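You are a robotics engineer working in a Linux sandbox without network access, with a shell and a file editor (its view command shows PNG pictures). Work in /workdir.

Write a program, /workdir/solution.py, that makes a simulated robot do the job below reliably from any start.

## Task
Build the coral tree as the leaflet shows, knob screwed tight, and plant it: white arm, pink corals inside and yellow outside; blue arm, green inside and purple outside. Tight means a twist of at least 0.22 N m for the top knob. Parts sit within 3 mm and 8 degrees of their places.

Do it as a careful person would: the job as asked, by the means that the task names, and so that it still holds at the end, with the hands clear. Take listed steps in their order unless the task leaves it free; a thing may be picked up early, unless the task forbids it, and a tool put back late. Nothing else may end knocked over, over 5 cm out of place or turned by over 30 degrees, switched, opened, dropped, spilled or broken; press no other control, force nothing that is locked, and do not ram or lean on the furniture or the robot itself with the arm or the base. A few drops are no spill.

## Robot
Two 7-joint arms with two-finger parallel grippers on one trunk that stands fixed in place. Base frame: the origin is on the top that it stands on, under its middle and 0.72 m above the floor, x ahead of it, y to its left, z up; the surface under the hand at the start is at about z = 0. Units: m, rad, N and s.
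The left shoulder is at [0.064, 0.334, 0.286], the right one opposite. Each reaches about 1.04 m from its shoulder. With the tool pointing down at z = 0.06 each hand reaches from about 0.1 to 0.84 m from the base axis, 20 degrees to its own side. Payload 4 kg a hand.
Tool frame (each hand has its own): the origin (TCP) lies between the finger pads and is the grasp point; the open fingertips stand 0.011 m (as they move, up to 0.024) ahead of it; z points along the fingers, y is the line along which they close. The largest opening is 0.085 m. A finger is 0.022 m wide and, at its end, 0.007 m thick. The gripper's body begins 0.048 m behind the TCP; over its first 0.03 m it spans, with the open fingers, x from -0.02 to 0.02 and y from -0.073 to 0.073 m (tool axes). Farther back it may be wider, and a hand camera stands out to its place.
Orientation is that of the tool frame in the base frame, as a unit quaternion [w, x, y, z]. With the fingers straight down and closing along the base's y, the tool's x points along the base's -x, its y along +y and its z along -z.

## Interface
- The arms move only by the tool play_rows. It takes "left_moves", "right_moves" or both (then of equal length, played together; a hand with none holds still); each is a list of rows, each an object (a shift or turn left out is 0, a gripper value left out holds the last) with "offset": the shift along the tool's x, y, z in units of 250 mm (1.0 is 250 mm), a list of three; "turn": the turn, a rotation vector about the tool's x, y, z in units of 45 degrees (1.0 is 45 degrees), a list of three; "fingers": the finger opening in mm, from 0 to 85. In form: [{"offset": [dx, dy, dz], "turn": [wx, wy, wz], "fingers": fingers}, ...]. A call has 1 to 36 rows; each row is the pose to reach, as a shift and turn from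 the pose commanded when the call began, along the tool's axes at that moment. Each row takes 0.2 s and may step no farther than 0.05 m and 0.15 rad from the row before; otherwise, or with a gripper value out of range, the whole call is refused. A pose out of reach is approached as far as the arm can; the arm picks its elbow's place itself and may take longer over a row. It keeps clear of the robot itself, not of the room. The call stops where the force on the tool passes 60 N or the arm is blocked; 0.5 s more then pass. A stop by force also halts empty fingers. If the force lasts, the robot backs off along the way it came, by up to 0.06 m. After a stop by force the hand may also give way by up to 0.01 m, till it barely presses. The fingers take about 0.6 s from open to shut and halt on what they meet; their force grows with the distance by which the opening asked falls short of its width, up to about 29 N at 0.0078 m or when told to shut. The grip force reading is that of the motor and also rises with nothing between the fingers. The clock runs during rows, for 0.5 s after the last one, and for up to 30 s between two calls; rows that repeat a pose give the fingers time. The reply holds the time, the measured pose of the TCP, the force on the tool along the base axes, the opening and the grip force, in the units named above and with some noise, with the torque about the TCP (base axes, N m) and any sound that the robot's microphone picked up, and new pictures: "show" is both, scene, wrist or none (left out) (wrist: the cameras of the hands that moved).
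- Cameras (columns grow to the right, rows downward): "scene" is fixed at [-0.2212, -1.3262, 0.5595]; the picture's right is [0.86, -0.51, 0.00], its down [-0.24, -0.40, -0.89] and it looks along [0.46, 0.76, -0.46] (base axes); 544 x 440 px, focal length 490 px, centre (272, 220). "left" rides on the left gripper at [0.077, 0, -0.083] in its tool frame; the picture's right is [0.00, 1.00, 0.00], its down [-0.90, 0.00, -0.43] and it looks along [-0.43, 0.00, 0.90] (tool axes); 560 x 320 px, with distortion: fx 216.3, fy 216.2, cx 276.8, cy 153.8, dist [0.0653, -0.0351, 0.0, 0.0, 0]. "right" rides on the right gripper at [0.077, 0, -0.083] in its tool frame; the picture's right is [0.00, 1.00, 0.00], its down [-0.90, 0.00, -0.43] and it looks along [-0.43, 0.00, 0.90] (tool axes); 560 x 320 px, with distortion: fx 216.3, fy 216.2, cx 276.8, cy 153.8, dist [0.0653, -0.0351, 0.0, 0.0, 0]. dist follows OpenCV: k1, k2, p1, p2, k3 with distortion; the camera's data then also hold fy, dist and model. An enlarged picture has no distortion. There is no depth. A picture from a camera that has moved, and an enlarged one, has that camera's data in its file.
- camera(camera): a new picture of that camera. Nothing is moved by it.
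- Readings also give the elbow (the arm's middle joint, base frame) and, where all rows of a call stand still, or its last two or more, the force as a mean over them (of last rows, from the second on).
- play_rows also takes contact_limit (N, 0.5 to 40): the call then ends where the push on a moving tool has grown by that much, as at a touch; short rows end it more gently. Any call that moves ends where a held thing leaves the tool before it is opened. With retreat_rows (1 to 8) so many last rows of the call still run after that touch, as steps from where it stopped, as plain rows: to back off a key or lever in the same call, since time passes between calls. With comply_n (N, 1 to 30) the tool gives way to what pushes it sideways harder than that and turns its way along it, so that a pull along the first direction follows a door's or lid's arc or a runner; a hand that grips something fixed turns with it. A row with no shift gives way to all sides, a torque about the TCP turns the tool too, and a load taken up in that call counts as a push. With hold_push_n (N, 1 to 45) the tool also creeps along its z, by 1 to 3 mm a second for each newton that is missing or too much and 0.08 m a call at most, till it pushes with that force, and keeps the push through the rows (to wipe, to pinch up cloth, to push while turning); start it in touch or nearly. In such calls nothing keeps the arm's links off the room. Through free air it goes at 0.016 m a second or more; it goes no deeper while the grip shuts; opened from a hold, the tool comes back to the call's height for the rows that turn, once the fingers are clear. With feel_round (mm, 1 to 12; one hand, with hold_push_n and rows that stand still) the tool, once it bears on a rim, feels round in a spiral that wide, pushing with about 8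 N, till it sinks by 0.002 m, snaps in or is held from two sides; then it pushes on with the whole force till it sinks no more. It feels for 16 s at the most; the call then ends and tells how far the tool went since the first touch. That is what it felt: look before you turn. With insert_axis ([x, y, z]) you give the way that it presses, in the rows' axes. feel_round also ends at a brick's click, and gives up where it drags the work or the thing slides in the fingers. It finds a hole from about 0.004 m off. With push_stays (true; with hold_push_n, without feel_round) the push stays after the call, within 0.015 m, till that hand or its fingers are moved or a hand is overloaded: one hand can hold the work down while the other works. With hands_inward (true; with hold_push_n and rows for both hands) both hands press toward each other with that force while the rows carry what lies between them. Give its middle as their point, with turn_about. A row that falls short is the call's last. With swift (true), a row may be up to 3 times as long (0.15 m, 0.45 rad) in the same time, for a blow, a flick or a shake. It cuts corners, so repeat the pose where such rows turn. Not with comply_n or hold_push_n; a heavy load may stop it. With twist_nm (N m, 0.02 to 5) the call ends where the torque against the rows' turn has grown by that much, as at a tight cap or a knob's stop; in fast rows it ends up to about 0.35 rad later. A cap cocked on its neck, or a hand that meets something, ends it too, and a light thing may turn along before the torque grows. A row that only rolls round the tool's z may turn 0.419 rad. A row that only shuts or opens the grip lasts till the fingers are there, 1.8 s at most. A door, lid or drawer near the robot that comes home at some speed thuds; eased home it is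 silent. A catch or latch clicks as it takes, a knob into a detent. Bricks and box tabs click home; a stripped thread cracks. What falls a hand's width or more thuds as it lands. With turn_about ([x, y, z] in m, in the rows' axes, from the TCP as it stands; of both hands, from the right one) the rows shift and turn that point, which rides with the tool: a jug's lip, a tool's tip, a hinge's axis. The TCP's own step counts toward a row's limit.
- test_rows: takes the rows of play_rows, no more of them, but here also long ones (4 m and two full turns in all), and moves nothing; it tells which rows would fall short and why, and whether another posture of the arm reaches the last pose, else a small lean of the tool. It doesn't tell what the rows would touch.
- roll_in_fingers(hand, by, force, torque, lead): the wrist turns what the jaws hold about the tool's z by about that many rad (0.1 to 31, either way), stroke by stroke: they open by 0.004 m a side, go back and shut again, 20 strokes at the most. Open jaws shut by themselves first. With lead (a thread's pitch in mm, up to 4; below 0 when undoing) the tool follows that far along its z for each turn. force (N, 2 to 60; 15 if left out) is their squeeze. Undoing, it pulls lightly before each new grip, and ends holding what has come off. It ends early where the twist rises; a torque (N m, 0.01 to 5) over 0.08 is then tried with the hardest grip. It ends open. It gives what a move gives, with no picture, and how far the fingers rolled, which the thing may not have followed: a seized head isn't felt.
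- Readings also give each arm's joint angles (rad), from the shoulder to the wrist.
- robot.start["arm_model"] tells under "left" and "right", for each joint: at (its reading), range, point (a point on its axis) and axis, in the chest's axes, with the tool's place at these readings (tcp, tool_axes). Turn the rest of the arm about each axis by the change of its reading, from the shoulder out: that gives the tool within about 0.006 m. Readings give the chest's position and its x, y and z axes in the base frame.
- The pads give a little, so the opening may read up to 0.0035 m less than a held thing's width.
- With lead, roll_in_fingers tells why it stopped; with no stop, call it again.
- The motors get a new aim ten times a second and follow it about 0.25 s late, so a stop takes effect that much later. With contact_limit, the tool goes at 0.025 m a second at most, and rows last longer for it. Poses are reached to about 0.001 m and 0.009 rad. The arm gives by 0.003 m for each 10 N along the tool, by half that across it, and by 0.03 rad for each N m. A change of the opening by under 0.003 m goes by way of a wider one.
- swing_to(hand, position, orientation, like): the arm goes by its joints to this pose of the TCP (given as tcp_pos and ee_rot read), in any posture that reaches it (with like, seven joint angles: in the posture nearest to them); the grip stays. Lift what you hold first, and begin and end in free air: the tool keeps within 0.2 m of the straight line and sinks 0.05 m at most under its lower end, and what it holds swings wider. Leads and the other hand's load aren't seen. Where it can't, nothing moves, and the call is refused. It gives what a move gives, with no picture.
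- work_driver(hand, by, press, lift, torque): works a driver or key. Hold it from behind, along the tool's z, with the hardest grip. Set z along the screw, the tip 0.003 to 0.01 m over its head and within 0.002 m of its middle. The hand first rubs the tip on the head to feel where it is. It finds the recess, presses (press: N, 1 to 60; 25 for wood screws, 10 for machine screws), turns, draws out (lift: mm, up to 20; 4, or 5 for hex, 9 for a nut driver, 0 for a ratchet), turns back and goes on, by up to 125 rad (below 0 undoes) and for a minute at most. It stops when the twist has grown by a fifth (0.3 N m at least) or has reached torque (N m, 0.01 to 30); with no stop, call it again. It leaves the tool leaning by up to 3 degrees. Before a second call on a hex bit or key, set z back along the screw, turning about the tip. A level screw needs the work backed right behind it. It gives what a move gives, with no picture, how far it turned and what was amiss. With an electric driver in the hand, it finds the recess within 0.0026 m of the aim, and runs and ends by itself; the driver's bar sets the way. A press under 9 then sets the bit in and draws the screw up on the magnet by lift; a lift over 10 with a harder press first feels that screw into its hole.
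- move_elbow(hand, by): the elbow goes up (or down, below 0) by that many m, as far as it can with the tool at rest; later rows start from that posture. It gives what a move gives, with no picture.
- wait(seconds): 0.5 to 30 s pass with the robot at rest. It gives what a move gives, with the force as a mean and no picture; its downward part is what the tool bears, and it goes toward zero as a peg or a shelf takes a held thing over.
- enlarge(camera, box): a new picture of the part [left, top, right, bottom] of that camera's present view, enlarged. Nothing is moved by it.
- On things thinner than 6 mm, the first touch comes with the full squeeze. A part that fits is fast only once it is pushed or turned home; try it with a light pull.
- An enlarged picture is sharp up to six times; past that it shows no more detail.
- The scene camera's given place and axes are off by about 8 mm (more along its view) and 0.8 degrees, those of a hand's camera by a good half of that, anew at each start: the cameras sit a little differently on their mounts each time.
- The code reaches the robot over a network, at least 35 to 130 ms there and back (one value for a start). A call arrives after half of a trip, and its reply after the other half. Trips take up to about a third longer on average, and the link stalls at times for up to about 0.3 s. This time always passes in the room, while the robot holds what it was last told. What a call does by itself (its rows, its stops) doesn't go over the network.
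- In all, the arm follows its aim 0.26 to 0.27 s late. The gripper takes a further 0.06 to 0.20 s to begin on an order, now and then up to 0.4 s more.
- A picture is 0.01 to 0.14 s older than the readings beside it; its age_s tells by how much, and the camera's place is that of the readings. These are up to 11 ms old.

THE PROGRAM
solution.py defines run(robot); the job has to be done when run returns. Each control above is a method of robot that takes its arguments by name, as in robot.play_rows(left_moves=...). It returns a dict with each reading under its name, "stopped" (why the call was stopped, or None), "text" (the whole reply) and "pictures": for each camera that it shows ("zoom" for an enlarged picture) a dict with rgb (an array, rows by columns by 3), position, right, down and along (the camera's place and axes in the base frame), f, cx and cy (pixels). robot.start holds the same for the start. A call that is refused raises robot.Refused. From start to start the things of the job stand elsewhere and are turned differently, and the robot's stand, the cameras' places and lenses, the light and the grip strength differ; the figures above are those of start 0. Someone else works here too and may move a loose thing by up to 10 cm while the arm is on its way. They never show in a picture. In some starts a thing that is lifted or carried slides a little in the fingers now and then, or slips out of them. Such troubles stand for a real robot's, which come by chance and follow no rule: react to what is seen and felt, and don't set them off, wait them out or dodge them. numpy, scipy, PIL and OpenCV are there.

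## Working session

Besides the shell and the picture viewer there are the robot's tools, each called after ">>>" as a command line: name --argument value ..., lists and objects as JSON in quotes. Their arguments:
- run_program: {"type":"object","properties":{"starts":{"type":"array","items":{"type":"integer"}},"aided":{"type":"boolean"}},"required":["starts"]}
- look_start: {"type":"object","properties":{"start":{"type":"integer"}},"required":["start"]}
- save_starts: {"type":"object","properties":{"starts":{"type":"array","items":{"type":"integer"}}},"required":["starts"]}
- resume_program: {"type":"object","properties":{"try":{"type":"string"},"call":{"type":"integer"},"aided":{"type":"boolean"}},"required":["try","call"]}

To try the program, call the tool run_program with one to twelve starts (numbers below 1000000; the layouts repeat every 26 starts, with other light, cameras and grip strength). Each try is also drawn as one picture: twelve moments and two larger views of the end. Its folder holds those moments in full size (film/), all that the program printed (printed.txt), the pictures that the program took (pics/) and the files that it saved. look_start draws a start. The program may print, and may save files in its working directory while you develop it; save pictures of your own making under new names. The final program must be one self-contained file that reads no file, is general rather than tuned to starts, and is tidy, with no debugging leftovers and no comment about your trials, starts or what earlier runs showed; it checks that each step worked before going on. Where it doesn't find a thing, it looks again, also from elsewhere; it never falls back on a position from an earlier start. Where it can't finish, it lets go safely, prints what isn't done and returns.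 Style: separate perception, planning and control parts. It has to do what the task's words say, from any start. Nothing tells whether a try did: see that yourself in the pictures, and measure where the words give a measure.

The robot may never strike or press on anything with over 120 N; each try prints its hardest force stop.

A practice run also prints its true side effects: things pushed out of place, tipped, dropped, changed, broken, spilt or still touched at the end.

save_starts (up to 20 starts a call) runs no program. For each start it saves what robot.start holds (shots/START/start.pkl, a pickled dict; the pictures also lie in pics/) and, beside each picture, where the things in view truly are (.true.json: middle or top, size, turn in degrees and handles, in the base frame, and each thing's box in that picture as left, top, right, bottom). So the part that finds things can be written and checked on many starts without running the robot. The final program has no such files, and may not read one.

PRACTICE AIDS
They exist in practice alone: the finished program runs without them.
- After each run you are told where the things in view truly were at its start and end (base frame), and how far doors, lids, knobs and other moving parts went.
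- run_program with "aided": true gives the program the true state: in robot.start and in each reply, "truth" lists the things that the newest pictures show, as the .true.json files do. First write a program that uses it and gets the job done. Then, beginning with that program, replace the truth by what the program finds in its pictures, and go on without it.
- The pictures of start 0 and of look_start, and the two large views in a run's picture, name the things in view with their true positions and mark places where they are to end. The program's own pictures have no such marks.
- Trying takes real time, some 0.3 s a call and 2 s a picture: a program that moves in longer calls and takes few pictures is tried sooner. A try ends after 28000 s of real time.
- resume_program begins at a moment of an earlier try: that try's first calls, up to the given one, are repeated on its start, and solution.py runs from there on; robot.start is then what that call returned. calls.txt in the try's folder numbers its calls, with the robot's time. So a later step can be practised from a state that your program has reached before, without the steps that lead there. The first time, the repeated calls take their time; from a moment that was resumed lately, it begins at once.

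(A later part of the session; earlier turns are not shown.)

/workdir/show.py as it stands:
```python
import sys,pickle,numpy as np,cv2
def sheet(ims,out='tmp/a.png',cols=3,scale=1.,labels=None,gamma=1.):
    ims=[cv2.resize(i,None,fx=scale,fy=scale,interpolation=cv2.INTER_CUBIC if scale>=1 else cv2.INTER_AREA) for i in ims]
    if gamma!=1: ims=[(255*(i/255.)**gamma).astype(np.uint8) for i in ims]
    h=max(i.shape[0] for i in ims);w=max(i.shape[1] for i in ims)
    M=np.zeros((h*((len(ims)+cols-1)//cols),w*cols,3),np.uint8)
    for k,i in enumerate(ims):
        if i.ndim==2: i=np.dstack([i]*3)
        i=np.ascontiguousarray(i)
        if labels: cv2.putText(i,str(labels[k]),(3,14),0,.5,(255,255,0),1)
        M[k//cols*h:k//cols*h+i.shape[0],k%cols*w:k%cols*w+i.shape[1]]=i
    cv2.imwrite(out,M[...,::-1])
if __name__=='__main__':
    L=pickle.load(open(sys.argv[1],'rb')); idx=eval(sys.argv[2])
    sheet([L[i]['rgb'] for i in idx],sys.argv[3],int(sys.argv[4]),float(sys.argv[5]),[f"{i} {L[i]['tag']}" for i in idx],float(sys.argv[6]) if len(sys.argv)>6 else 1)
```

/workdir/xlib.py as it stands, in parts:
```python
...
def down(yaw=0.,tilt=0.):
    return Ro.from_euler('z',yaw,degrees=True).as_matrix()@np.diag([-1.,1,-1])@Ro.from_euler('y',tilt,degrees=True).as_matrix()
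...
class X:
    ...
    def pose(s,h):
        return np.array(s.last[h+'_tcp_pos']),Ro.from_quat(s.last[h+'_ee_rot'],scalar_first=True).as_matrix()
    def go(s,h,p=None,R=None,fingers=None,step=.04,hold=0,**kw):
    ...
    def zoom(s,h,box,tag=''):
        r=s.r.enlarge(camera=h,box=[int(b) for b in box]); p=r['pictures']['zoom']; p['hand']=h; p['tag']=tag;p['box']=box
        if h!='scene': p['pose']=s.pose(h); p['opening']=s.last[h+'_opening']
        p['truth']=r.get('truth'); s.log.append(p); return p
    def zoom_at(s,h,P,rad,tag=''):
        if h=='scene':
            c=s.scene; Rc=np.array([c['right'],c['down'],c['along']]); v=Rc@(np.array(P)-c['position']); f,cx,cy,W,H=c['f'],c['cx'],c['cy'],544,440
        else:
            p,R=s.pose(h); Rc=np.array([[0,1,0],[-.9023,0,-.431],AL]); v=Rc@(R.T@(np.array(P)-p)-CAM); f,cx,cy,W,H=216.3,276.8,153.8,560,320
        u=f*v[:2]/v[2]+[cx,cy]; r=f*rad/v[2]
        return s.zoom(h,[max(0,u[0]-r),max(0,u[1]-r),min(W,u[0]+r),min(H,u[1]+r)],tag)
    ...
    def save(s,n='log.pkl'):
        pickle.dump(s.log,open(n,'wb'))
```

View /workdir/tmp/a.png

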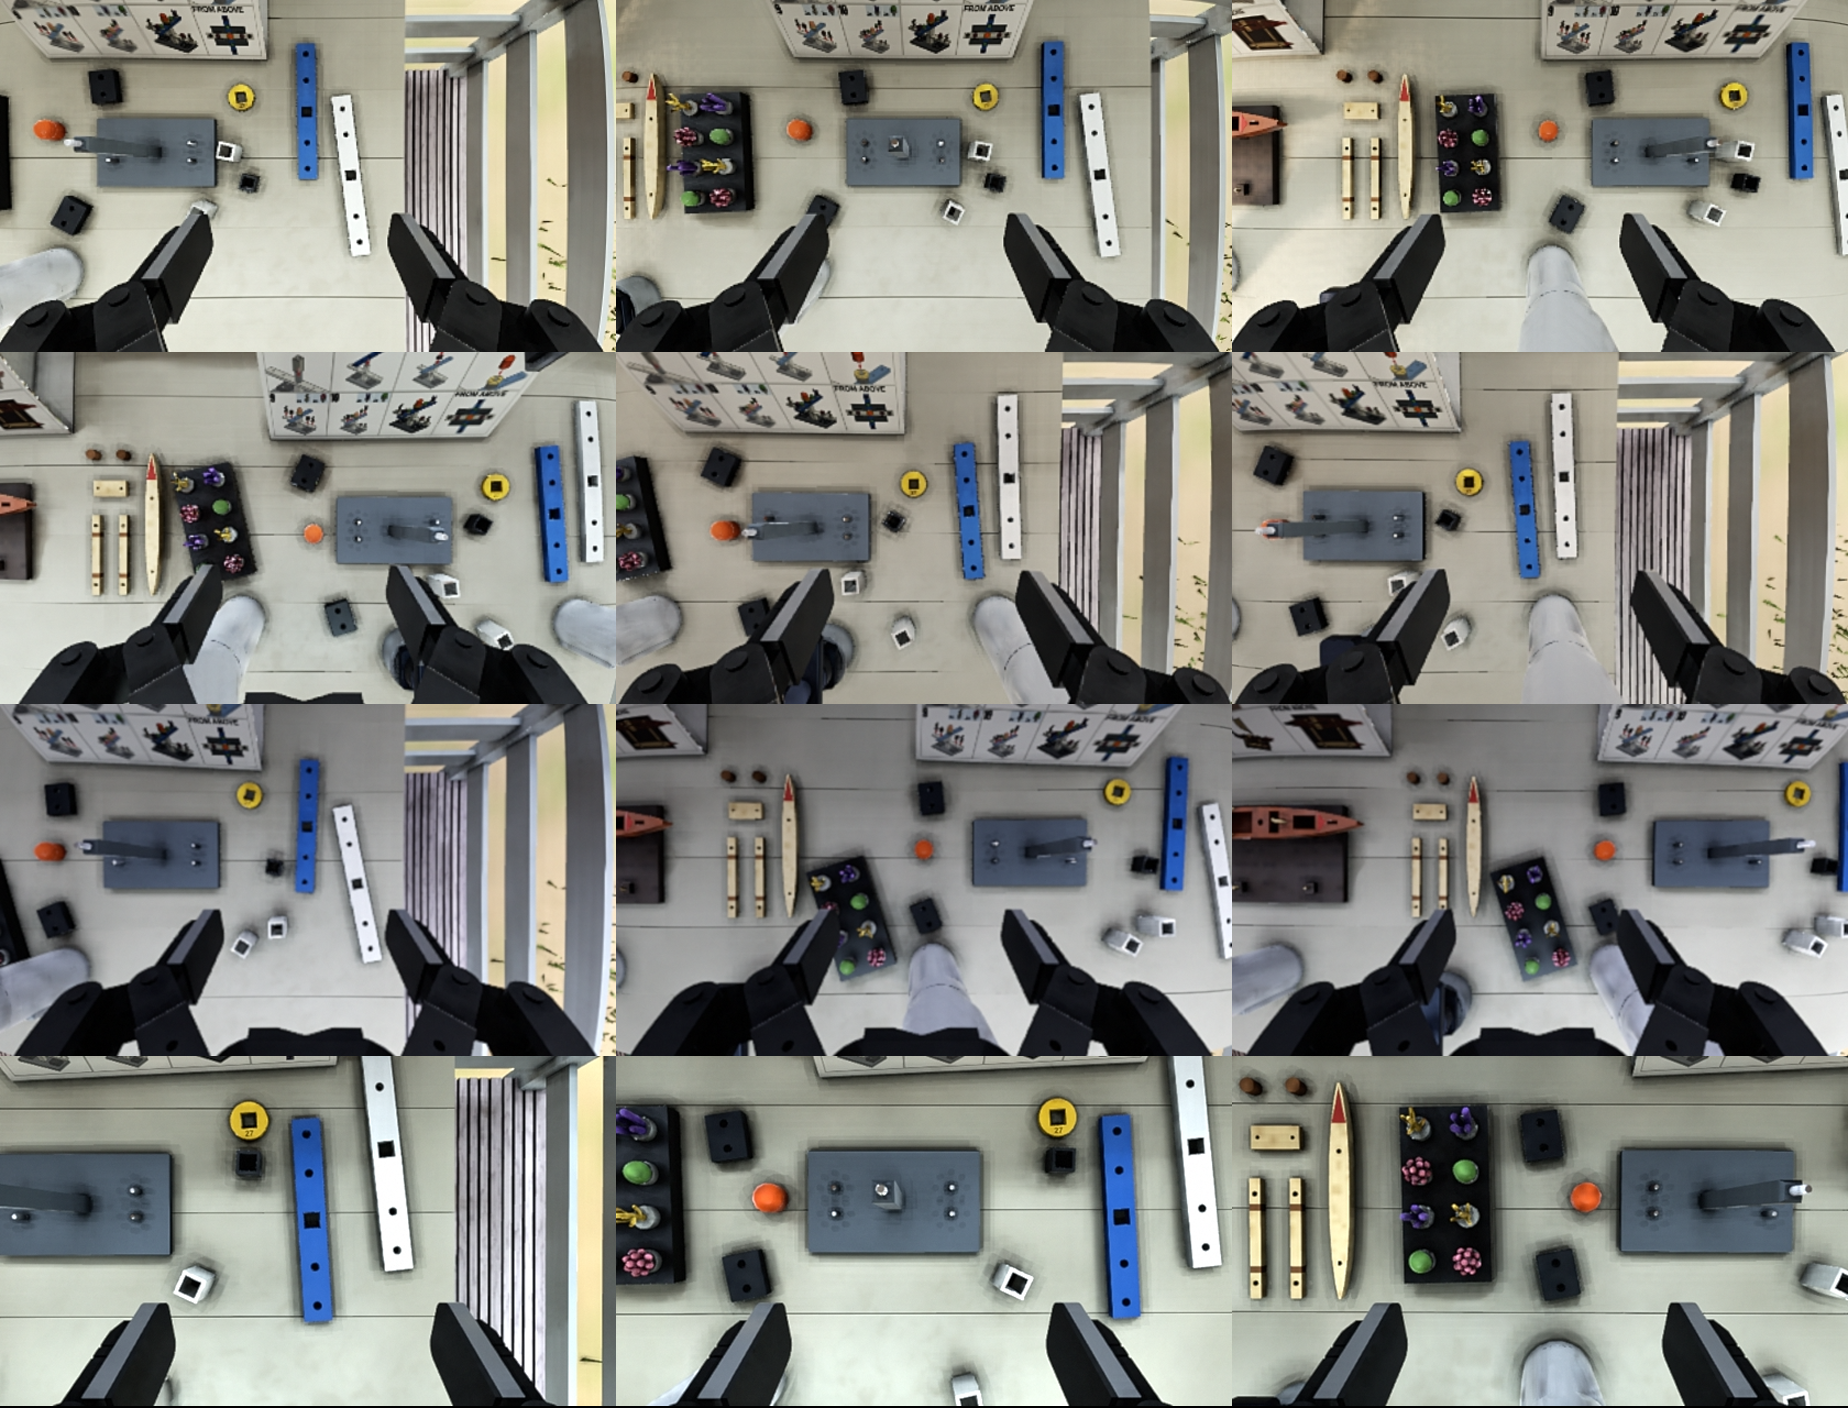

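```bash
cd /workdir; python3 - <<'E'
import json,glob,pickle
for s in range(28):
    seen={}
    for f in glob.glob(f'shots/{s}/pics/*.true.json'):
        for t in json.load(open(f))['things']:
            if not any(k in t['name'] for k in ('coral','collar',' arm','tag','weight')): t.pop('box',0); seen[t['name']+str(t.get('centre'))]=t
    for t in seen.values(): print(s,*t.values())
L=pickle.load(open('runs/005_start0/log.pkl','rb'))+pickle.load(open('runs/004_start0/log.pkl','rb'))
seen={}
for p in L:
    for t in p['truth']:
        if not any(k in t['name'] for k in ('coral','collar',' arm','tag','weight')): seen[t['name']+str(t.get('centre'))]=t
for t in seen.values(): print(*t.values())
E
cat > rect.py <<'E'
import pickle,numpy as np,cv2
from scipy.spatial.transform import Rotation as Ro
from show import sheet
M0=np.array([0.0005,0.0009,0.0088,0.0061,-0.0027,0.006,0])
def proj(p,P,m=M0):
    Rc=np.array([p['right'],p['down'],p['along']]); v=(np.atleast_2d(P)-p['position'])@Rc.T
    v=Ro.from_rotvec(m[3:6]).inv().apply(v-m[:3]); return p['f']*(1+m[6])*v[:,:2]/v[:,2:]+[p['cx'],p['cy']]
def ray(p,uv,m=M0):
    Rc=np.array([p['right'],p['down'],p['along']]); d=Ro.from_rotvec(m[3:6]).apply([(uv[0]-p['cx'])/p['f'],(uv[1]-p['cy'])/p['f'],1])@Rc
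    return p['position']+m[:3]@Rc,d
def onplane(p,uv,ax,val,m=M0):
    o,d=ray(p,uv,m); return o+d*(val-o[ax])/d[ax]
def tri(obs):
    A=0;b=0
    for p,uv in obs:
        o,d=ray(p,uv); d=d/np.linalg.norm(d); Q=np.eye(3)-np.outer(d,d); A=A+Q;b=b+Q@o
    return np.linalg.solve(A,b)
E
python3 - <<'E'
from rect import *
np.set_printoptions(precision=1,suppress=True)
L=pickle.load(open('runs/005_start0/log.pkl','rb')); B=np.array([.290,-.5201,0])
print('plate corner',(tri([(L[1],(141,240)),(L[6],(150,232)),(L[21],(428,86)),(L[11],(139,84))])-B)*1e3,(tri([(L[1],(441,239)),(L[6],(430,232)),(L[21],(117,87))])-B)*1e3,(tri([(L[1],(141,64)),(L[6],(130,70)),(L[21],(415,252))])-B)*1e3)
print('chamfer low',(tri([(L[2],(266,175)),(L[12],(260,141)),(L[22],(295,127))])-B)*1e3,'top',(tri([(L[2],(279,160)),(L[12],(278,156)),(L[22],(283,151))])-B)*1e3)
for n,pts in (('white',[(46,51),(144,61),(298,77),(449,93),(541,102)]),('blue',[(66,239),(151,238),(253,237),(355,236)])):
    P=np.array([onplane(L[51],u,2,.012) for u in pts]); print(n,P[2]*1e3,np.linalg.norm(P-P[2],axis=1)*1e3)
print('hole dia',np.linalg.norm(onplane(L[51],(439,93),2,.012)-onplane(L[51],(460,93),2,.012))*1e3)
for i,z,pts in ((46,.012,[(224,103),(344,101),(343,213),(226,215)]),(40,.008,[(225,106),(343,102),(344,215),(230,219)]),(44,.05,[(235,129),(337,137),(325,237),(226,224)]),(42,.025,[(217,124),(339,113),(350,233),(228,243)]),(69,.016,[(273,105),(285,222),(265,222),(306,222)]),(69,.016,[(179,64),(361,45),(375,258),(208,274)])):
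    P=np.array([onplane(L[i],u,2,z) for u in pts]); print(L[i]['tag'],P.mean(0)*1e3,np.linalg.norm(P-np.roll(P,-1,0),axis=1)*1e3)
print('tray corner',tri([(L[75],(77,43)),(L[77],(0,0))])*1e3 if 0 else '')
sheet([L[i]['rgb'] for i in (76,78,80,82,79,81)],cols=2,scale=1.6,gamma=.7)
E
```

```text
4 top knob [0.401, -0.028, 0.018] [0.036, 0.036, 0.035] -69.0 0 [0.0, 0.035]
8 top knob [0.233, 0.187, 0.018] [0.036, 0.036, 0.035] -114.0 0 [0.0, 0.035]
9 top knob [0.395, -0.443, 0.018] [0.036, 0.036, 0.035] -108.0 0 [0.0, 0.035]
13 top knob [0.295, -0.311, 0.018] [0.036, 0.036, 0.035] -110.0 0 [0.0, 0.035]
13 leaflet [0.562, -0.509, 0.133] [0.42, 0.193, 0.265] -92.0 0 [0.0, 0.265]
21 top knob [0.178, 0.003, 0.018] [0.036, 0.036, 0.035] -61.0 0 [0.0, 0.035]
23 top knob [0.275, -0.329, 0.018] [0.036, 0.036, 0.035] -124.0 0 [0.0, 0.035]
plate corner [  63.5 -109.6   11.2] [ 64.7 109.8  10. ] [ -64.8 -110.1    8.1]
chamfer low [  9.8  -9.8 162.8] top [  7.2  -7.4 166.9]
white [ 247.2 -916.5   12. ] [129.   79.4   0.   79.7 129.1]
blue [ 272.  -825.6   12. ] [109.8  59.8   0.   59.7]
hole dia 11.006099930892919
blue [ 272.6 -825.    12. ] [21.3 20.8 21.3 20.9]
tag [ 336.6 -677.4    8. ] [20.9 21.  20.8 21.1]
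long [ 160.2 -674.2   50. ] [21.7 22.6 21.8 21.3]
short [ 297.7 -750.4   25. ] [20.7 21.6 21.3 21.4]
weight [ 387.1 -311.7   16. ] [32.1  5.4 11.  33.1]
weight [ 395.1 -311.4   16. ] [46.1 57.9 46.  57.9]
tray corner 
```

View /workdir/tmp/a.png

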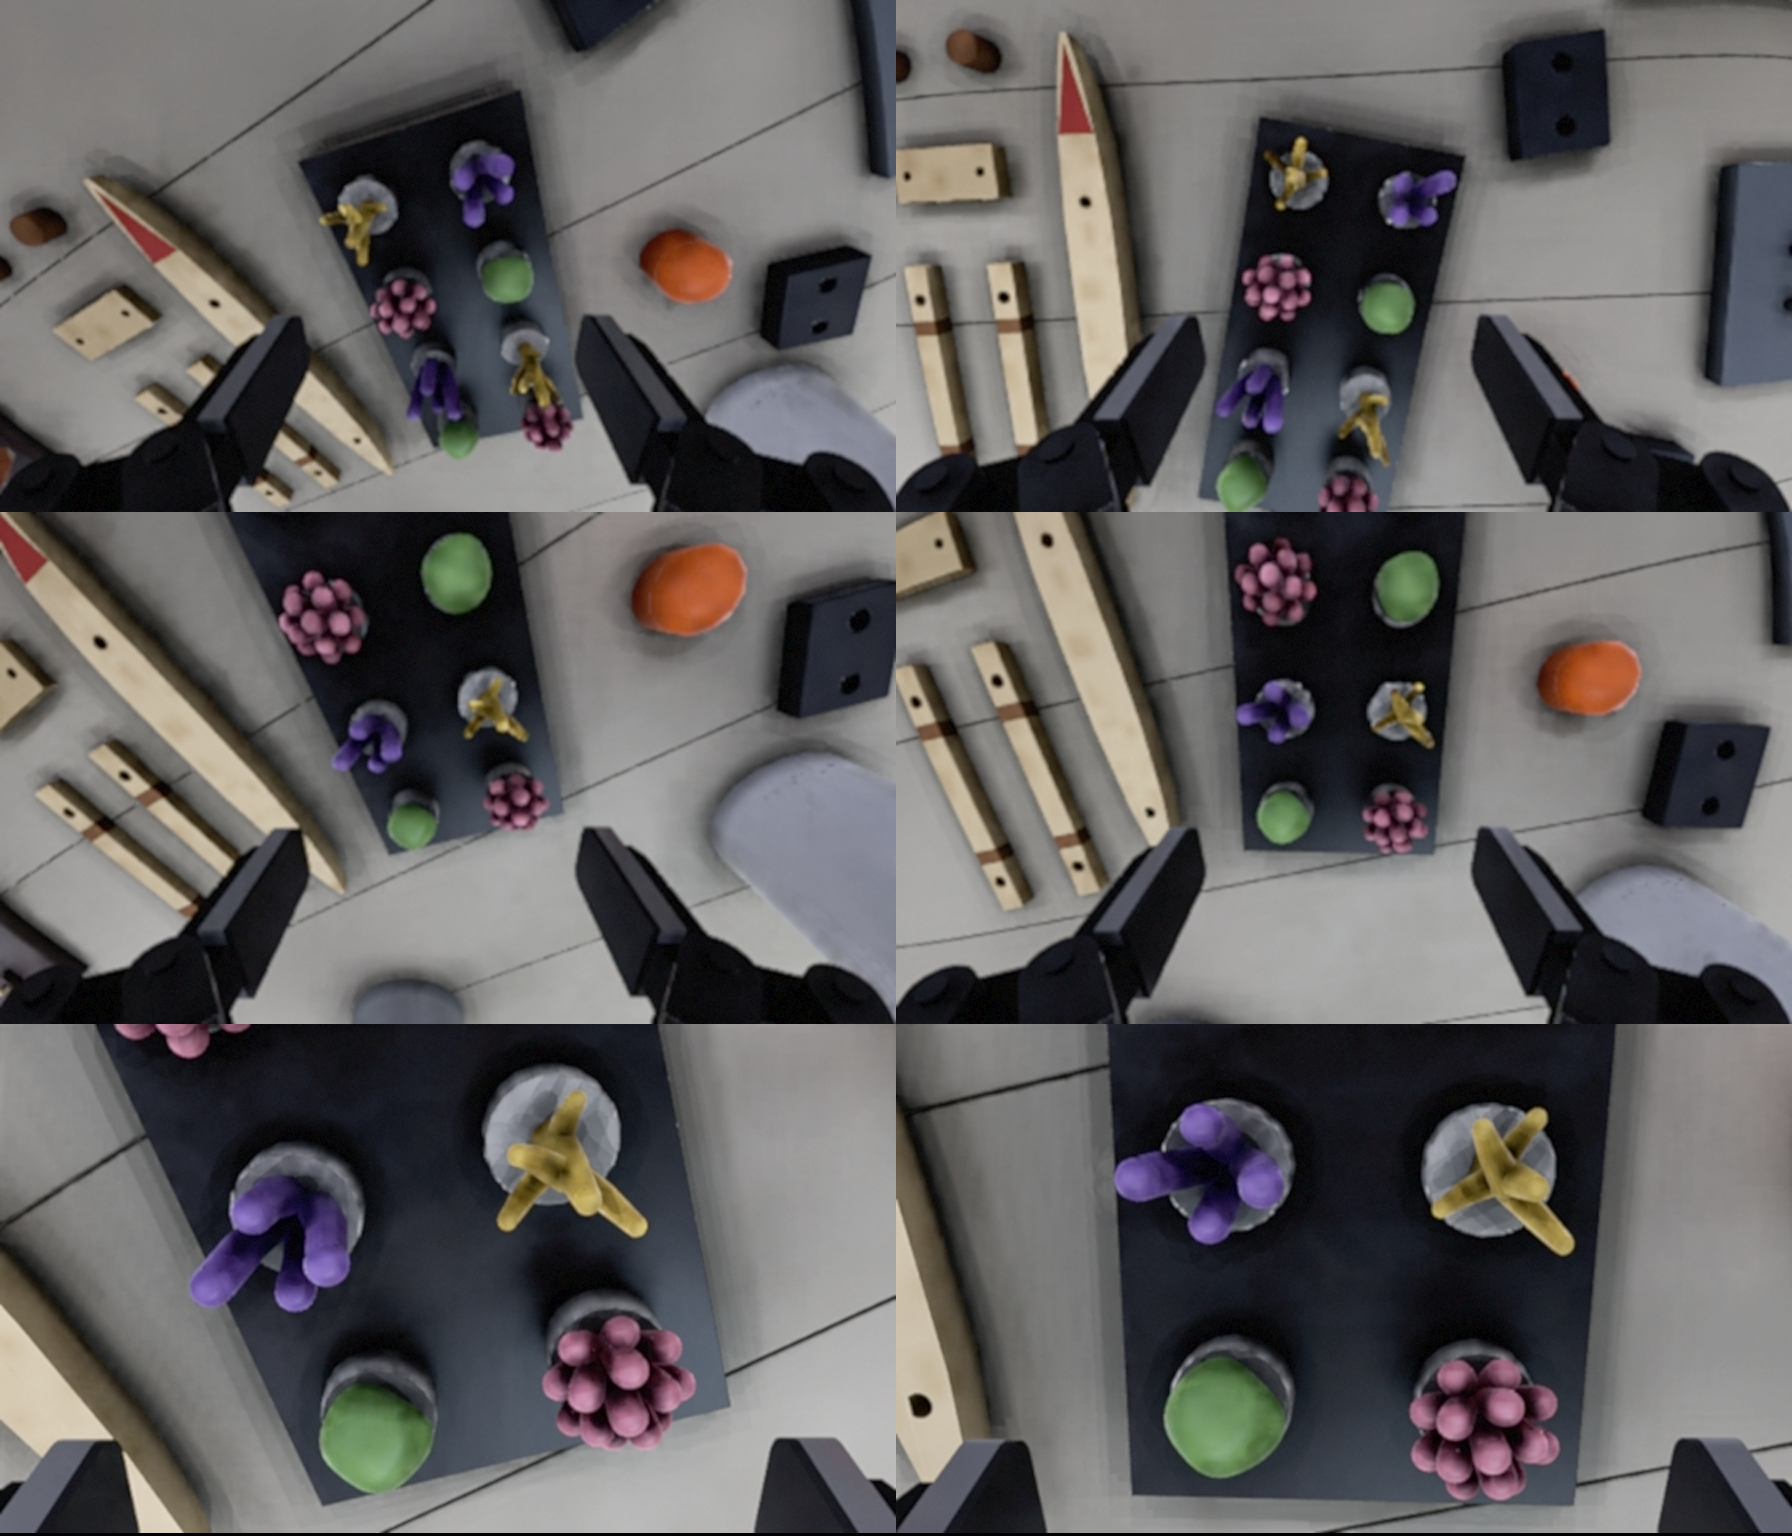

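```bash
cd /workdir; python3 - <<'E'
from rect import *
np.set_printoptions(precision=1,suppress=True)
L=pickle.load(open('runs/005_start0/log.pkl','rb'))
Z=np.zeros(7)
def toolplane(i,uv,ax,val):
    p,R=L[i+1]['pose']; o,d=ray(L[i],uv,Z); o=R.T@(o-p); d=R.T@d; return (o+d*(val-o[ax])/d[ax])*1e3
ref=toolplane(65,(262,393),1,-.004); print('tip',ref)
for n,uv,y in [('pad l',(241,385),-.004),('pad r',(284,385),-.004),('cube low',(82,213),-.012),('cube out',(58,168),-.012),('cube in',(126,198),-.012),('conn low out',(378,210),-.012),('conn top out',(381,135),-.012),('body l',(185,150),0),('body r',(345,100),0),('vision out',(100,75),0),('vision low',(135,121),-.045),('knuckle l',(226,215),-.01),('knuckle r',(305,215),-.01),('link l',(241,280),-.05),('link r',(296,280),-.05)]:
    print(n,toolplane(65,uv,1,y)-ref+[0,-4,24])
for i,tip in ((52,24-13),(55,22),(58,24)):
  pts={52:[(177,380),(343,378),(165,380),(150,367),(150,320),(113,300),(119,185)],55:[(223,393),(296,392),(212,393),(198,378),(198,330),(160,315),(122,220)],58:[(260,393),(260,393),(249,393),(235,378),(235,335),(198,318),(133,240)]}[i]
  a,b=toolplane(i,pts[0],0,.011),toolplane(i,pts[1],0,.011); ref=(a+b)/2
  print([ (toolplane(i,u,0,.011)-ref)[1:] for u in pts])
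print('cube',toolplane(52,(245,270),0,.09)-toolplane(52,(304,270),0,.09),'vision',toolplane(52,(161,140),0,.07)-toolplane(52,(382,140),0,.07))
s=1.6
c1=tri([(L[79],(323/s,(1503-1024)/s)),(L[81],((1133-896)/s,(1494-1024)/s))]);c2=tri([(L[79],(730/s,(1406-1024)/s)),(L[81],((1573-896)/s,(1504-1024)/s))])
print('tray',c1*1e3,c2*1e3,onplane(L[75],(77,43),2,.022)*1e3,onplane(L[77],(463,27),2,.022)*1e3)
print('green ball',tri([(L[79],(377/s,(1434-1024)/s)),(L[81],((1224-896)/s,(1416-1024)/s))])*1e3)
print('disc top',tri([(L[79],(551/s,(1143-1024)/s)),(L[81],((1489-896)/s,(1173-1024)/s)),(L[75],(403,305))])*1e3)
E
cat xlib.py > solution.py; cat >> solution.py <<'E'
def run(robot):
    x=X(robot); h='right'; x.scene=robot.start['pictures']['scene']
    def swing(p,R,q7):
        w=np.array(p)-R[:,2]*.31; az=np.arctan2(w[1]+.33,w[0]-.06)
        x.last=robot.swing_to(hand=h,position=list(p),orientation=list(Ro.from_matrix(R).as_quat(scalar_first=True)),like=[az,.2,0,1.6,0,1.3,q7])
    def exact(p,R,**k): x.go(h,p,R,**k); x.go(h,p,R,hold=2,**k)
    up=np.array([0,0,1.]); B=np.array([.290,-.5201,0])
    def do(P,R,T,R2,op,lift,name,q7,q7b):
        swing([P[0],P[1],.27],R,q7)
        x.go(h,P+up*.06,R,fingers=op); exact(P,R); x.zoom(h,[190,130,370,260],name)
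        x.go(h,fingers=0,hold=3); x.zoom(h,[190,130,370,260],name); x.zoom_at('scene',P,.06,name)
        x.go(h,P+up*.05,R,hold=3); x.zoom_at('scene',P+up*.03,.06,name); print(x.last['right_mean force'])
        x.go(h,[P[0],P[1],.29],R); swing([T[0],T[1],.29],R2,q7b)
        exact(T+up*lift,R2); x.zoom(h,[190,130,370,260],name); x.zoom_at('scene',T+up*(lift-.02),.06,name)
        r=x.go(h,T-up*.002,R2,step=.005,contact_limit=8); print(r['text'].split('\n')[0], [k for k in r if not k.startswith(('left','right','chest'))])
        x.zoom_at('scene',T,.09,name)
        x.go(h,fingers=op,hold=2); x.zoom(h,[190,130,370,260],name)
        x.go(h,T-R2[:,2]*.04); p=x.pose(h)[0]; x.go(h,[p[0],p[1],.28])
    x.go('left',[.46,.25,.36],down())
    x.go(h,[.36,-.58,.33])
    R=down(186); R2=down(180)
    do(np.array([.3951,-.3114,.024]),down(96),B+[0,.072,.034],down(-90),75,.03,'weight',-1.5,1.5)
    R=down(83,25); R2=down(180,25)
    do(np.array([.1605,-.6742,.04])-R[:,2]*.018,R,B+[0,0,.05]-R2[:,2]*.018,R2,50,.18,'collar',0,.6)
    do(np.array([.343,-.225,.047]),down(210),np.array([.273+.11,-.825+.0019,.037]),down(180),42,.025,'coral',0,1)
    for p in x.log: p.pop('truth')
    x.save()
E
```

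```text
tip [ 4.4 -4.  28.9]
pad l [11.2 -4.  18.9]
pad r [-11.6  -4.   19.1]
cube low [ 90.  -12.  -85.6]
cube out [ 100.4  -12.  -109.3]
cube in [ 68.5 -12.  -93.4]
conn low out [-54.  -12.  -86.2]
conn top out [ -53.   -12.  -125.2]
body l [  39.8    0.  -113.3]
body r [ -36.7    0.  -138.4]
vision out [  79.4    0.  -151.4]
vision low [  61.5  -45.  -145.2]
knuckle l [ 20.  -10.  -83.1]
knuckle r [-18.7 -10.  -82.8]
link l [ 14.  -50.  -68.2]
link r [-11.7 -50.  -68. ]
[array([43.2,  0.2]), array([-43.2,  -0.2]), array([49.5,  0.2]), array([57.1, -7.9]), array([ 56.4, -35.9]), array([ 74.7, -47.7]), array([  69.5, -110.7])]
[array([19.2,  0.1]), array([-19.2,  -0.1]), array([25. ,  0.1]), array([32.3, -9.3]), array([ 32.1, -38.3]), array([ 51.4, -47.2]), array([  68.9, -100.7])]
[array([0., 0.]), array([0., 0.]), array([ 5.8, -0.1]), array([13.2, -9.5]), array([ 13.4, -35.5]), array([ 32.3, -45.8]), array([ 64.1, -90.3])]
cube [ 0.  25.2 -0.2] vision [ 0.  93.3 -0.6]
tray [ 176.1 -100.3   21.6] [ 152.3 -206.9   24.5] [ 389.6 -151.1   22. ] [ 364.3 -257.9   22. ]
green ball [ 198. -133.   39.]
disc top [ 236.4 -200.2   28.2]
```

>>> run_program --starts '[0]' --aided true

```text
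start 0: the program ran to its end; ended at 103 s after 68 calls; force stops 0; side effects: none; picture: runs/008_start0/film.png
truly, at the start (base frame, m): ballast weight middle [0.162, -0.366, 0.008], turned -104.0 degrees; ballast weight middle [0.395, -0.311, 0.008], turned -84.0 degrees; long collar middle [0.105, -0.747, 0.025], turned -65.0 degrees; white arm middle [0.248, -0.917, 0.006], turned -6.0 degrees; long collar middle [0.161, -0.674, 0.025], turned -97.0 degrees; blue arm middle [0.273, -0.825, 0.006], turned 1.0 degrees; short collar middle [0.298, -0.75, 0.013], turned -85.0 degrees; number tag middle [0.337, -0.678, 0.004], turned -88.0 degrees; pink coral middle [0.186, -0.188, 0.033], turned -103.0 degrees; pink coral middle [0.304, -0.158, 0.033], turned -53.0 degrees; yellow coral middle [0.356, -0.171, 0.041], turned -103.0 degrees; yellow coral middle [0.238, -0.2, 0.041], turned -53.0 degrees; green coral middle [0.199, -0.133, 0.029], turned -103.0 degrees; green coral middle [0.291, -0.213, 0.029], turned -53.0 degrees; purple coral middle [0.251, -0.146, 0.037], turned -103.0 degrees; purple coral middle [0.343, -0.225, 0.037], turned -53.0 degrees
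truly, at the end (base frame, m): ballast weight middle [0.162, -0.366, 0.008], turned -104.0 degrees; ballast weight middle [0.289, -0.449, 0.02], turned 90.0 degrees; long collar middle [0.105, -0.747, 0.025], turned -65.0 degrees; white arm middle [0.248, -0.917, 0.006], turned -6.0 degrees; long collar middle [0.288, -0.52, 0.037], turned 1.0 degrees; blue arm middle [0.272, -0.825, 0.006], turned 1.0 degrees; short collar middle [0.298, -0.75, 0.013], turned -85.0 degrees; number tag middle [0.337, -0.678, 0.004], turned -88.0 degrees; pink coral middle [0.185, -0.188, 0.033], turned -103.0 degrees; pink coral middle [0.304, -0.158, 0.033], turned -53.0 degrees; yellow coral middle [0.356, -0.171, 0.041], turned -103.0 degrees; yellow coral middle [0.238, -0.2, 0.041], turned -53.0 degrees; green coral middle [0.198, -0.133, 0.029], turned -103.0 degrees; green coral middle [0.291, -0.213, 0.029], turned -53.0 degrees; purple coral middle [0.251, -0.146, 0.037], turned -103.0 degrees; purple coral middle [0.382, -0.824, 0.031], turned -84.0 degrees
.0421 0.1 q [0.112, 0.349, -0.302, 2.25, 0.19, 0.567, -0.028] None
right t 83.7 at [ 0.3428 -0.2262  0.0465] err [-0.2 -1.2 -0.5] [-0.001   0.0039 -0.0036] F [0.3, 0.3, -0.2] [0.02, 0.03, -0.01] op 0.0421 0.1 q [0.197, 0.517, -0.195, 2.311, 0.288, 0.339, -0.12] None
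right t 84.9 at [ 0.3438 -0.2247  0.0467] err [ 0.8  0.3 -0.3] [-0.001   0.0039  0.0047] F [-0.4, 0.5, -0.9] [0.03, -0.01, 0.02] op 0.0421 0.0 q [0.202, 0.518, -0.195, 2.307, 0.291, 0.342, -0.119] None
right t 86.8 at [ 0.3432 -0.2249  0.0478] err [-0.6 -0.2  1.1] [ 0.0025 -0.0014 -0.    ] F [0.6, -0.6, 1.4] [0.02, 0.0, -0.02] op 0.0293 28.0 q [0.197, 0.513, -0.199, 2.309, 0.29, 0.342, -0.115] None
right t 88.4 at [ 0.3437 -0.224   0.0968] err [ 0.7  1.  -0.2] [-0.0014 -0.0025 -0.0036] F [0.0, -0.3, -0.3] [-0.02, -0.01, 0.0] op 0.0293 29.3 q [0.129, 0.377, -0.283, 2.26, 0.209, 0.524, -0.056] None
[-0.19, 0.02, 0.24]
right t 90.1 at [ 0.3424 -0.2242  0.2915] err [-0.6  0.8  1.5] [ 0.001  -0.0039 -0.0036] F [-0.4, 1.0, -0.3] [0.01, 0.02, 0.0] op 0.0293 28.4 q [0.014, 0.021, -0.347, 1.894, 0.009, 1.225, 0.157] None
right t 95.6 at [ 0.3839 -0.8225  0.0612] err [ 0.9  0.6 -0.8] [-0.002 -0.004 -0.006] F [0.0, -0.6, 0.5] [0.0, -0.01, 0.03] op 0.0293 28.6 q [-0.895, 0.899, 0.192, 1.279, -0.187, 0.976, 1.115] None
right t 96.8 at [ 0.3827 -0.8233  0.0623] err [-0.3 -0.2  0.3] [0.004 0.004 0.004] F [0.3, -0.2, -0.6] [0.0, 0.02, 0.04] op 0.0293 28.4 q [-0.895, 0.902, 0.194, 1.265, -0.18, 0.995, 1.119] None
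right t 98.9 at [ 0.3829 -0.8242  0.042 ] err [-0.1 -1.1  7. ] [-0.008 -0.002 -0.006] F [-1.1, -0.3, 0.3] [0.01, -0.03, 0.01] op 0.0293 28.2 q [-0.895, 0.927, 0.19, 1.292, -0.185, 0.934, 1.115] stopped in row 6 (right hand): the force on the tool changed by as much as was asked; the commanded pose now lies on the row's line, as far along as the tool got
t: 98.9 ['stopped', 'text', 't', 'stopped in row 6 (right hand)', 'truth', 'pictures']
right t 100.6 at [ 0.3829 -0.8243  0.042 ] err [ 0.  -0.1  0. ] [0. 0. 0.] F [0.3, 0.0, 0.1] [0.0, -0.01, 0.0] op 0.0418 0.1 q [-0.895, 0.927, 0.19, 1.292, -0.185, 0.934, 1.115] None
right t 101.5 at [ 0.383 -0.822  0.077] err [0.  1.1 0. ] [ 0.004 -0.002  0.002] F [-0.3, -0.9, 0.6] [-0.01, 0.0, 0.01] op 0.0419 0.0 q [-0.894, 0.874, 0.192, 1.272, -0.175, 1.005, 1.108] None
right t 103.2 at [ 0.3856 -0.8236  0.278 ] err [ 2.6 -1.6 -2. ] [ 0.002  0.002 -0.002] F [0.4, 0.2, -0.5] [0.02, 0.0, -0.03] op 0.0415 0.1 q [-0.904, 0.717, 0.206, 0.909, -0.134, 1.524, 1.061] None
```

```bash
cd /workdir; sed -E 's/ q \[[^]]*\]//; s/the force on the tool changed.*//' runs/008_start0/printed.txt | sed -n '6,7p;10,15p;21,23p;26,29p' ; python3 show.py runs/008_start0/log.pkl "[1,3,5,6,9,10,13,14,16,17,19,22]" tmp/a.png 4 .9 .8
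```

```text
right t 12.3 at [ 0.3951 -0.3113  0.0254] err [-0.5  0.3  0.9] [0.0013 0.0015 0.0013] F [0.6, -0.1, 0.4] [-0.03, -0.06, 0.04] op 0.0599 28.9 None
right t 14.0 at [ 0.3935 -0.3116  0.0738] err [-1.6 -0.2 -0.2] [ 0.0016 -0.0042 -0.0015] F [0.7, -0.2, -4.3] [0.02, 0.0, -0.02] op 0.0599 28.5 None
right t 28.7 at [ 0.2889 -0.4461  0.0626] err [-1.1  2.  -1.4] [-0.      0.0028 -0.    ] F [-0.1, 0.4, -4.7] [0.0, 0.0, -0.02] op 0.0599 28.9 None
right t 29.9 at [ 0.291  -0.4484  0.0647] err [ 1.  -0.3  0.7] [-0.      0.0028 -0.0028] F [0.2, -0.4, -4.6] [0.01, -0.02, 0.03] op 0.0599 28.9 None
right t 32.2 at [ 0.2914 -0.4498  0.0373] err [ 1.4 -1.7  5.3] [ 0.0014 -0.0042  0.0028] F [0.3, -0.9, -2.7] [0.01, 0.06, 0.03] op 0.0599 28.7 stopped in row 7 (right hand): 
t: 32.2 ['stopped', 'text', 't', 'stopped in row 7 (right hand)', 'truth', 'pictures']
right t 33.6 at [ 0.2914 -0.4498  0.0373] err [0. 0. 0.] [0. 0. 0.] F [0.4, -0.5, 0.1] [-0.02, 0.03, 0.01] op 0.0747 0.0 None
right t 34.5 at [ 0.2887 -0.4483  0.0744] err [-1.3 -0.2  0.4] [ 0.0014 -0.0042 -0.    ] F [-0.4, 0.1, 1.1] [-0.05, -0.01, 0.02] op 0.0747 0.0 None
right t 53.3 at [ 0.1605 -0.6671  0.1076] err [-0.9271 -0.4504  1.2865] [0.004  0.0034 0.0011] F [0.4, 0.2, -0.3] [0.04, 0.02, -0.01] op 0.0302 28.6 None
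[0.0, 0.27, -0.09]
right t 55.8 at [ 0.1621 -0.6645  0.2899] err [ 0.6729  2.1496 -0.1   ] [-0.0004 -0.0005  0.0021] F [0.4, -0.3, -0.7] [0.0, 0.02, 0.01] op 0.0302 29.1 None
right t 70.7 at [ 0.2809 -0.5203  0.1127] err [-1.4929 -0.2    48.3865] [0.002  0.0031 0.0004] F [-2.1, 0.7, 0.6] [0.0, 0.06, -0.01] op 0.0302 28.7 None
t: 70.7 ['stopped', 'text', 't', 'truth', 'pictures']
right t 72.3 at [ 0.2817 -0.5207  0.1125] err [ 0.8 -0.4 -0.2] [0. 0. 0.] F [1.3, -0.3, -0.7] [0.0, 0.01, 0.0] op 0.0504 0.0 None
right t 73.1 at [ 0.2812 -0.5218  0.1124] err [15.7119 -1.7     9.8341] [0. 0. 0.] F [0.2, 0.2, 0.0] [0.02, 0.0, 0.0] op 0.0504 0.0 None
```

View /workdir/tmp/a.png

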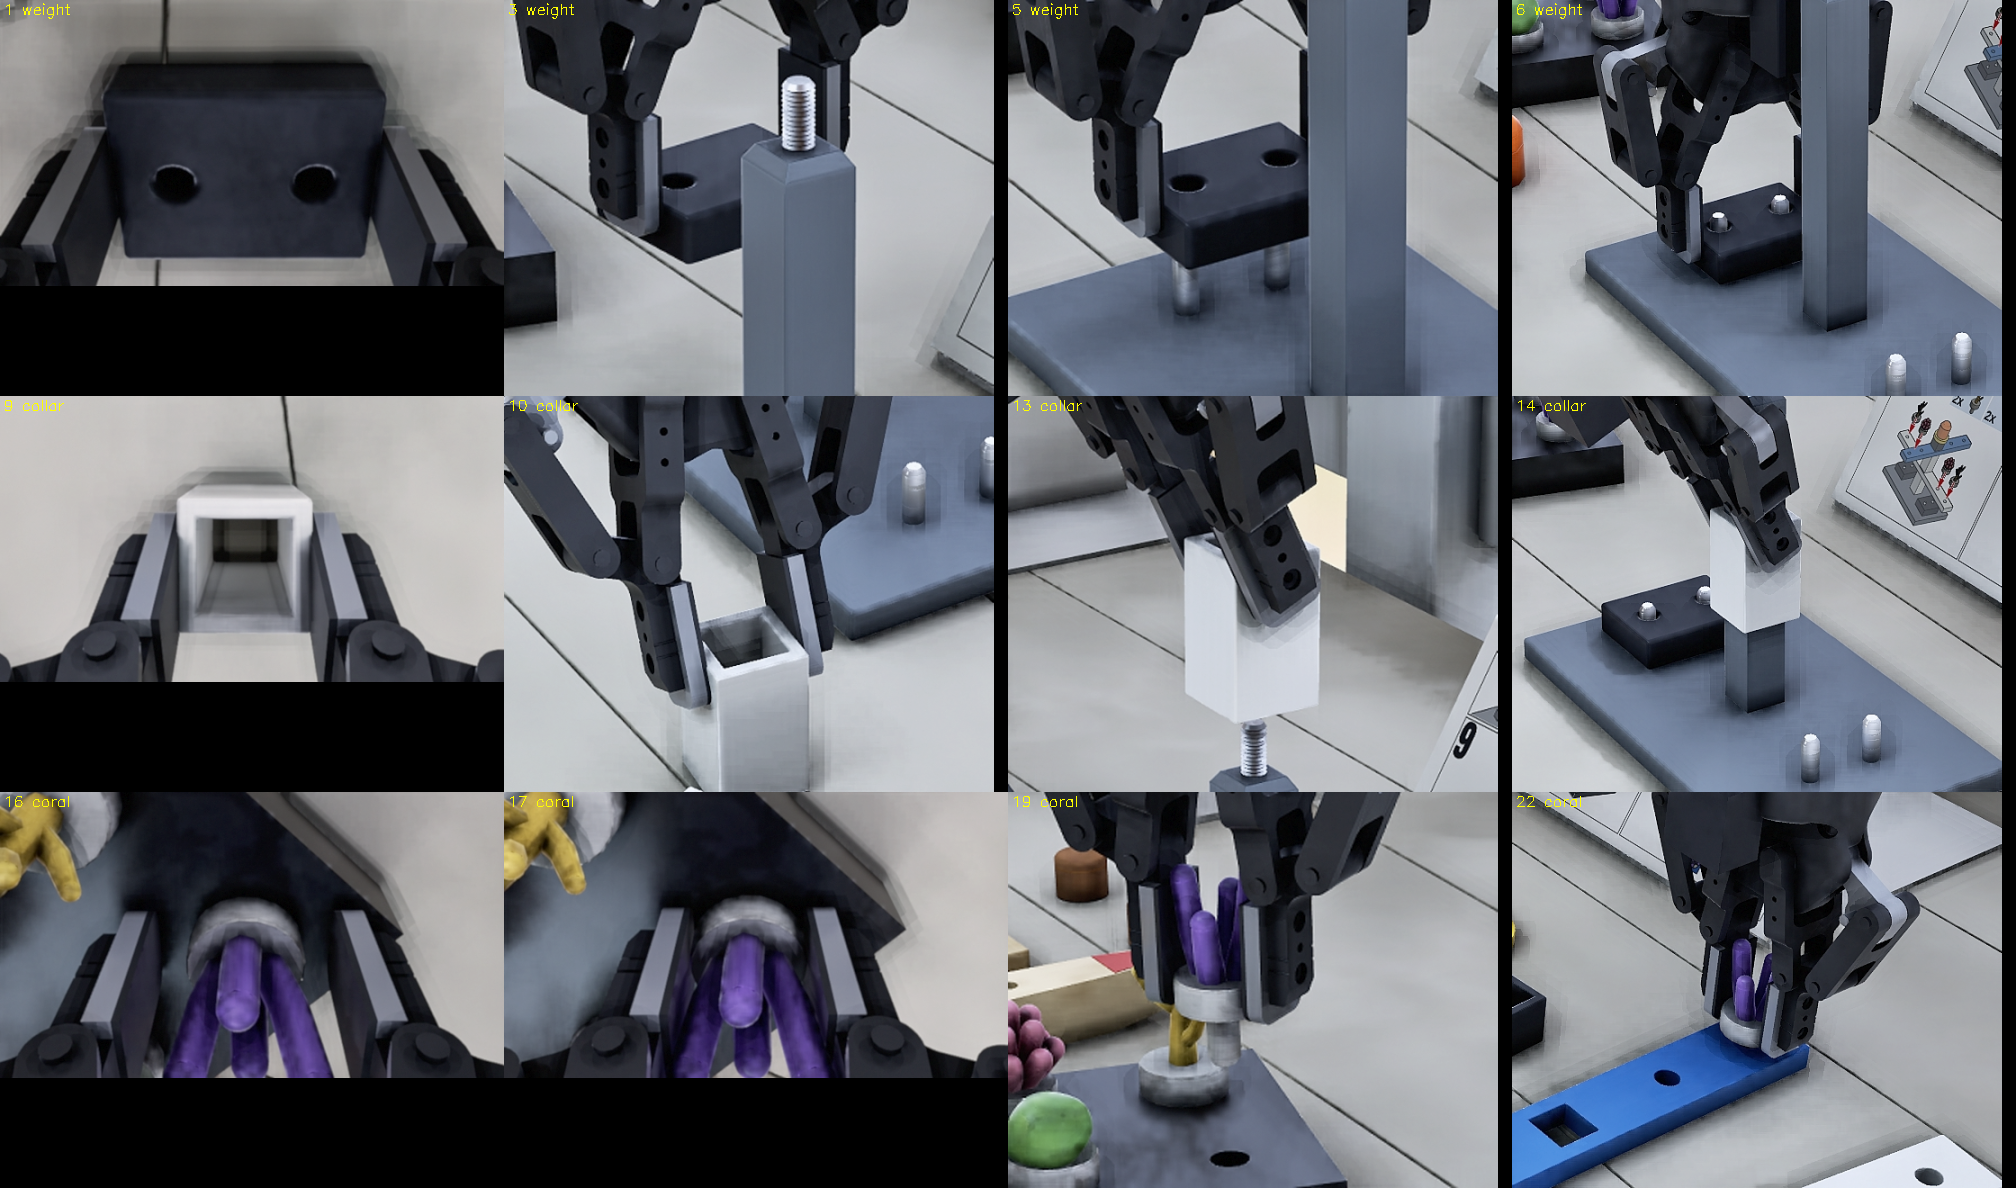

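```bash
cd /workdir; grep "t 70.7" runs/008_start0/printed.txt | grep -o "q \[.*"; grep swing -B1 runs/008_start0/calls.txt | tr '\n' ';'; python3 - <<'E'
import pickle,numpy as np
from scipy.spatial.transform import Rotation as Ro
from scipy.optimize import least_squares
np.set_printoptions(precision=2,suppress=True,linewidth=200)
L=[p for p in pickle.load(open('runs/005_start0/log.pkl','rb')) if 'pose' in p and p['f']<220]
R0=np.array([[0,1,0],[-.9023,0,-.4311],[-.4311,0,.9023]]).T
def res(x):
    o=[]
    for p in L:
        t,R=p['pose']; Rc=np.array([p['right'],p['down'],p['along']]).T
        R=Ro.from_rotvec(x[3:6]).as_matrix()@R
        o.append(np.r_[t+x[:3]+R@x[6:9]-p['position'],Ro.from_matrix(R@Ro.from_rotvec(x[9:]).as_matrix()@R0@Rc.T).as_rotvec()])
    return np.ravel(o)*1e3
r=least_squares(res,np.zeros(12)); print(r.x*1e3,r.fun.reshape(-1,6).std(0))
from rect import *
A=pickle.load(open('runs/004_start0/log.pkl','rb'))
def und(p,uv):
    K=np.array([[p['f'],0,p['cx']],[0,p['f'],p['cy']],[0,0,1]]); return cv2.undistortPoints(np.array([[uv]],float),K,p['dist'],P=K)[0,0]
s=1.1
a=onplane(A[0],und(A[0],(203/s,160/s)),2,0);b=onplane(A[0],und(A[0],(440/s,154/s)),2,0);print('foot',a*1e3,b*1e3)
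import json
j=json.load(open('runs/003_start0/pics/001_zoom.json')); j={k:np.array(v) for k,v in j.items()}
for uv in ((306,404),(467,97),(443,346)): print(onplane(j,uv,1,a[1],np.zeros(7))*1e3)
E
python3 - <<'E'
import cv2,numpy as np,json
from show import sheet
from rect import *
ims=[]
for s,c in ((13,(270,330)),(4,(110,200)),(10,(270,340)),(9,(400,380))):
    im=cv2.imread(f'shots/{s}/pics/000_scene.png')[...,::-1].copy(); j={k:np.array(v) for k,v in json.load(open(f'shots/{s}/pics/000_scene.json')).items()}
    im=cv2.resize(im,None,fx=2,fy=2,interpolation=cv2.INTER_CUBIC)
    for z in (0,.05,.1,.3):
        for x in (-.1,-.05,0,.05,.1):
            u=proj(j,[x,0,z],np.zeros(7))[0]*2; cv2.circle(im,(int(u[0]),int(u[1])),2,(255,0,0) if x else (0,255,0),-1)
    y0=min(max(0,c[1]*2-300),880-420);x0=max(0,c[0]*2-220)
    ims.append(im[y0:y0+420,x0:x0+460])
sheet(ims,cols=4,gamma=.6)
E
```

```text
q [-1.782, 0.391, -0.82, 2.531, -0.681, 0.14, 1.7] None
2 3.7 s play_rows;3 6.8 s swing_to;--;13 16.0 s play_rows;14 26.9 s swing_to;--;24 36.2 s play_rows;25 45.1 s swing_to;--;35 55.8 s play_rows;36 62.0 s swing_to;--;46 74.8 s play_rows;47 81.0 s swing_to;--;57 90.1 s play_rows;58 93.9 s swing_to;[ -0.25  -0.22  -0.27   0.78  -1.57   2.5   76.94   0.26 -83.41  -0.15   0.76   1.78] [0.25 0.22 0.2  0.78 1.01 0.83]
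foot [ 458.11 -767.13    0.  ] [ 449.14 -337.84    0.  ]
[ 451.09 -767.13    6.77]
[ 592.43 -767.13  274.29]
[ 638.14 -767.13   11.25]
```

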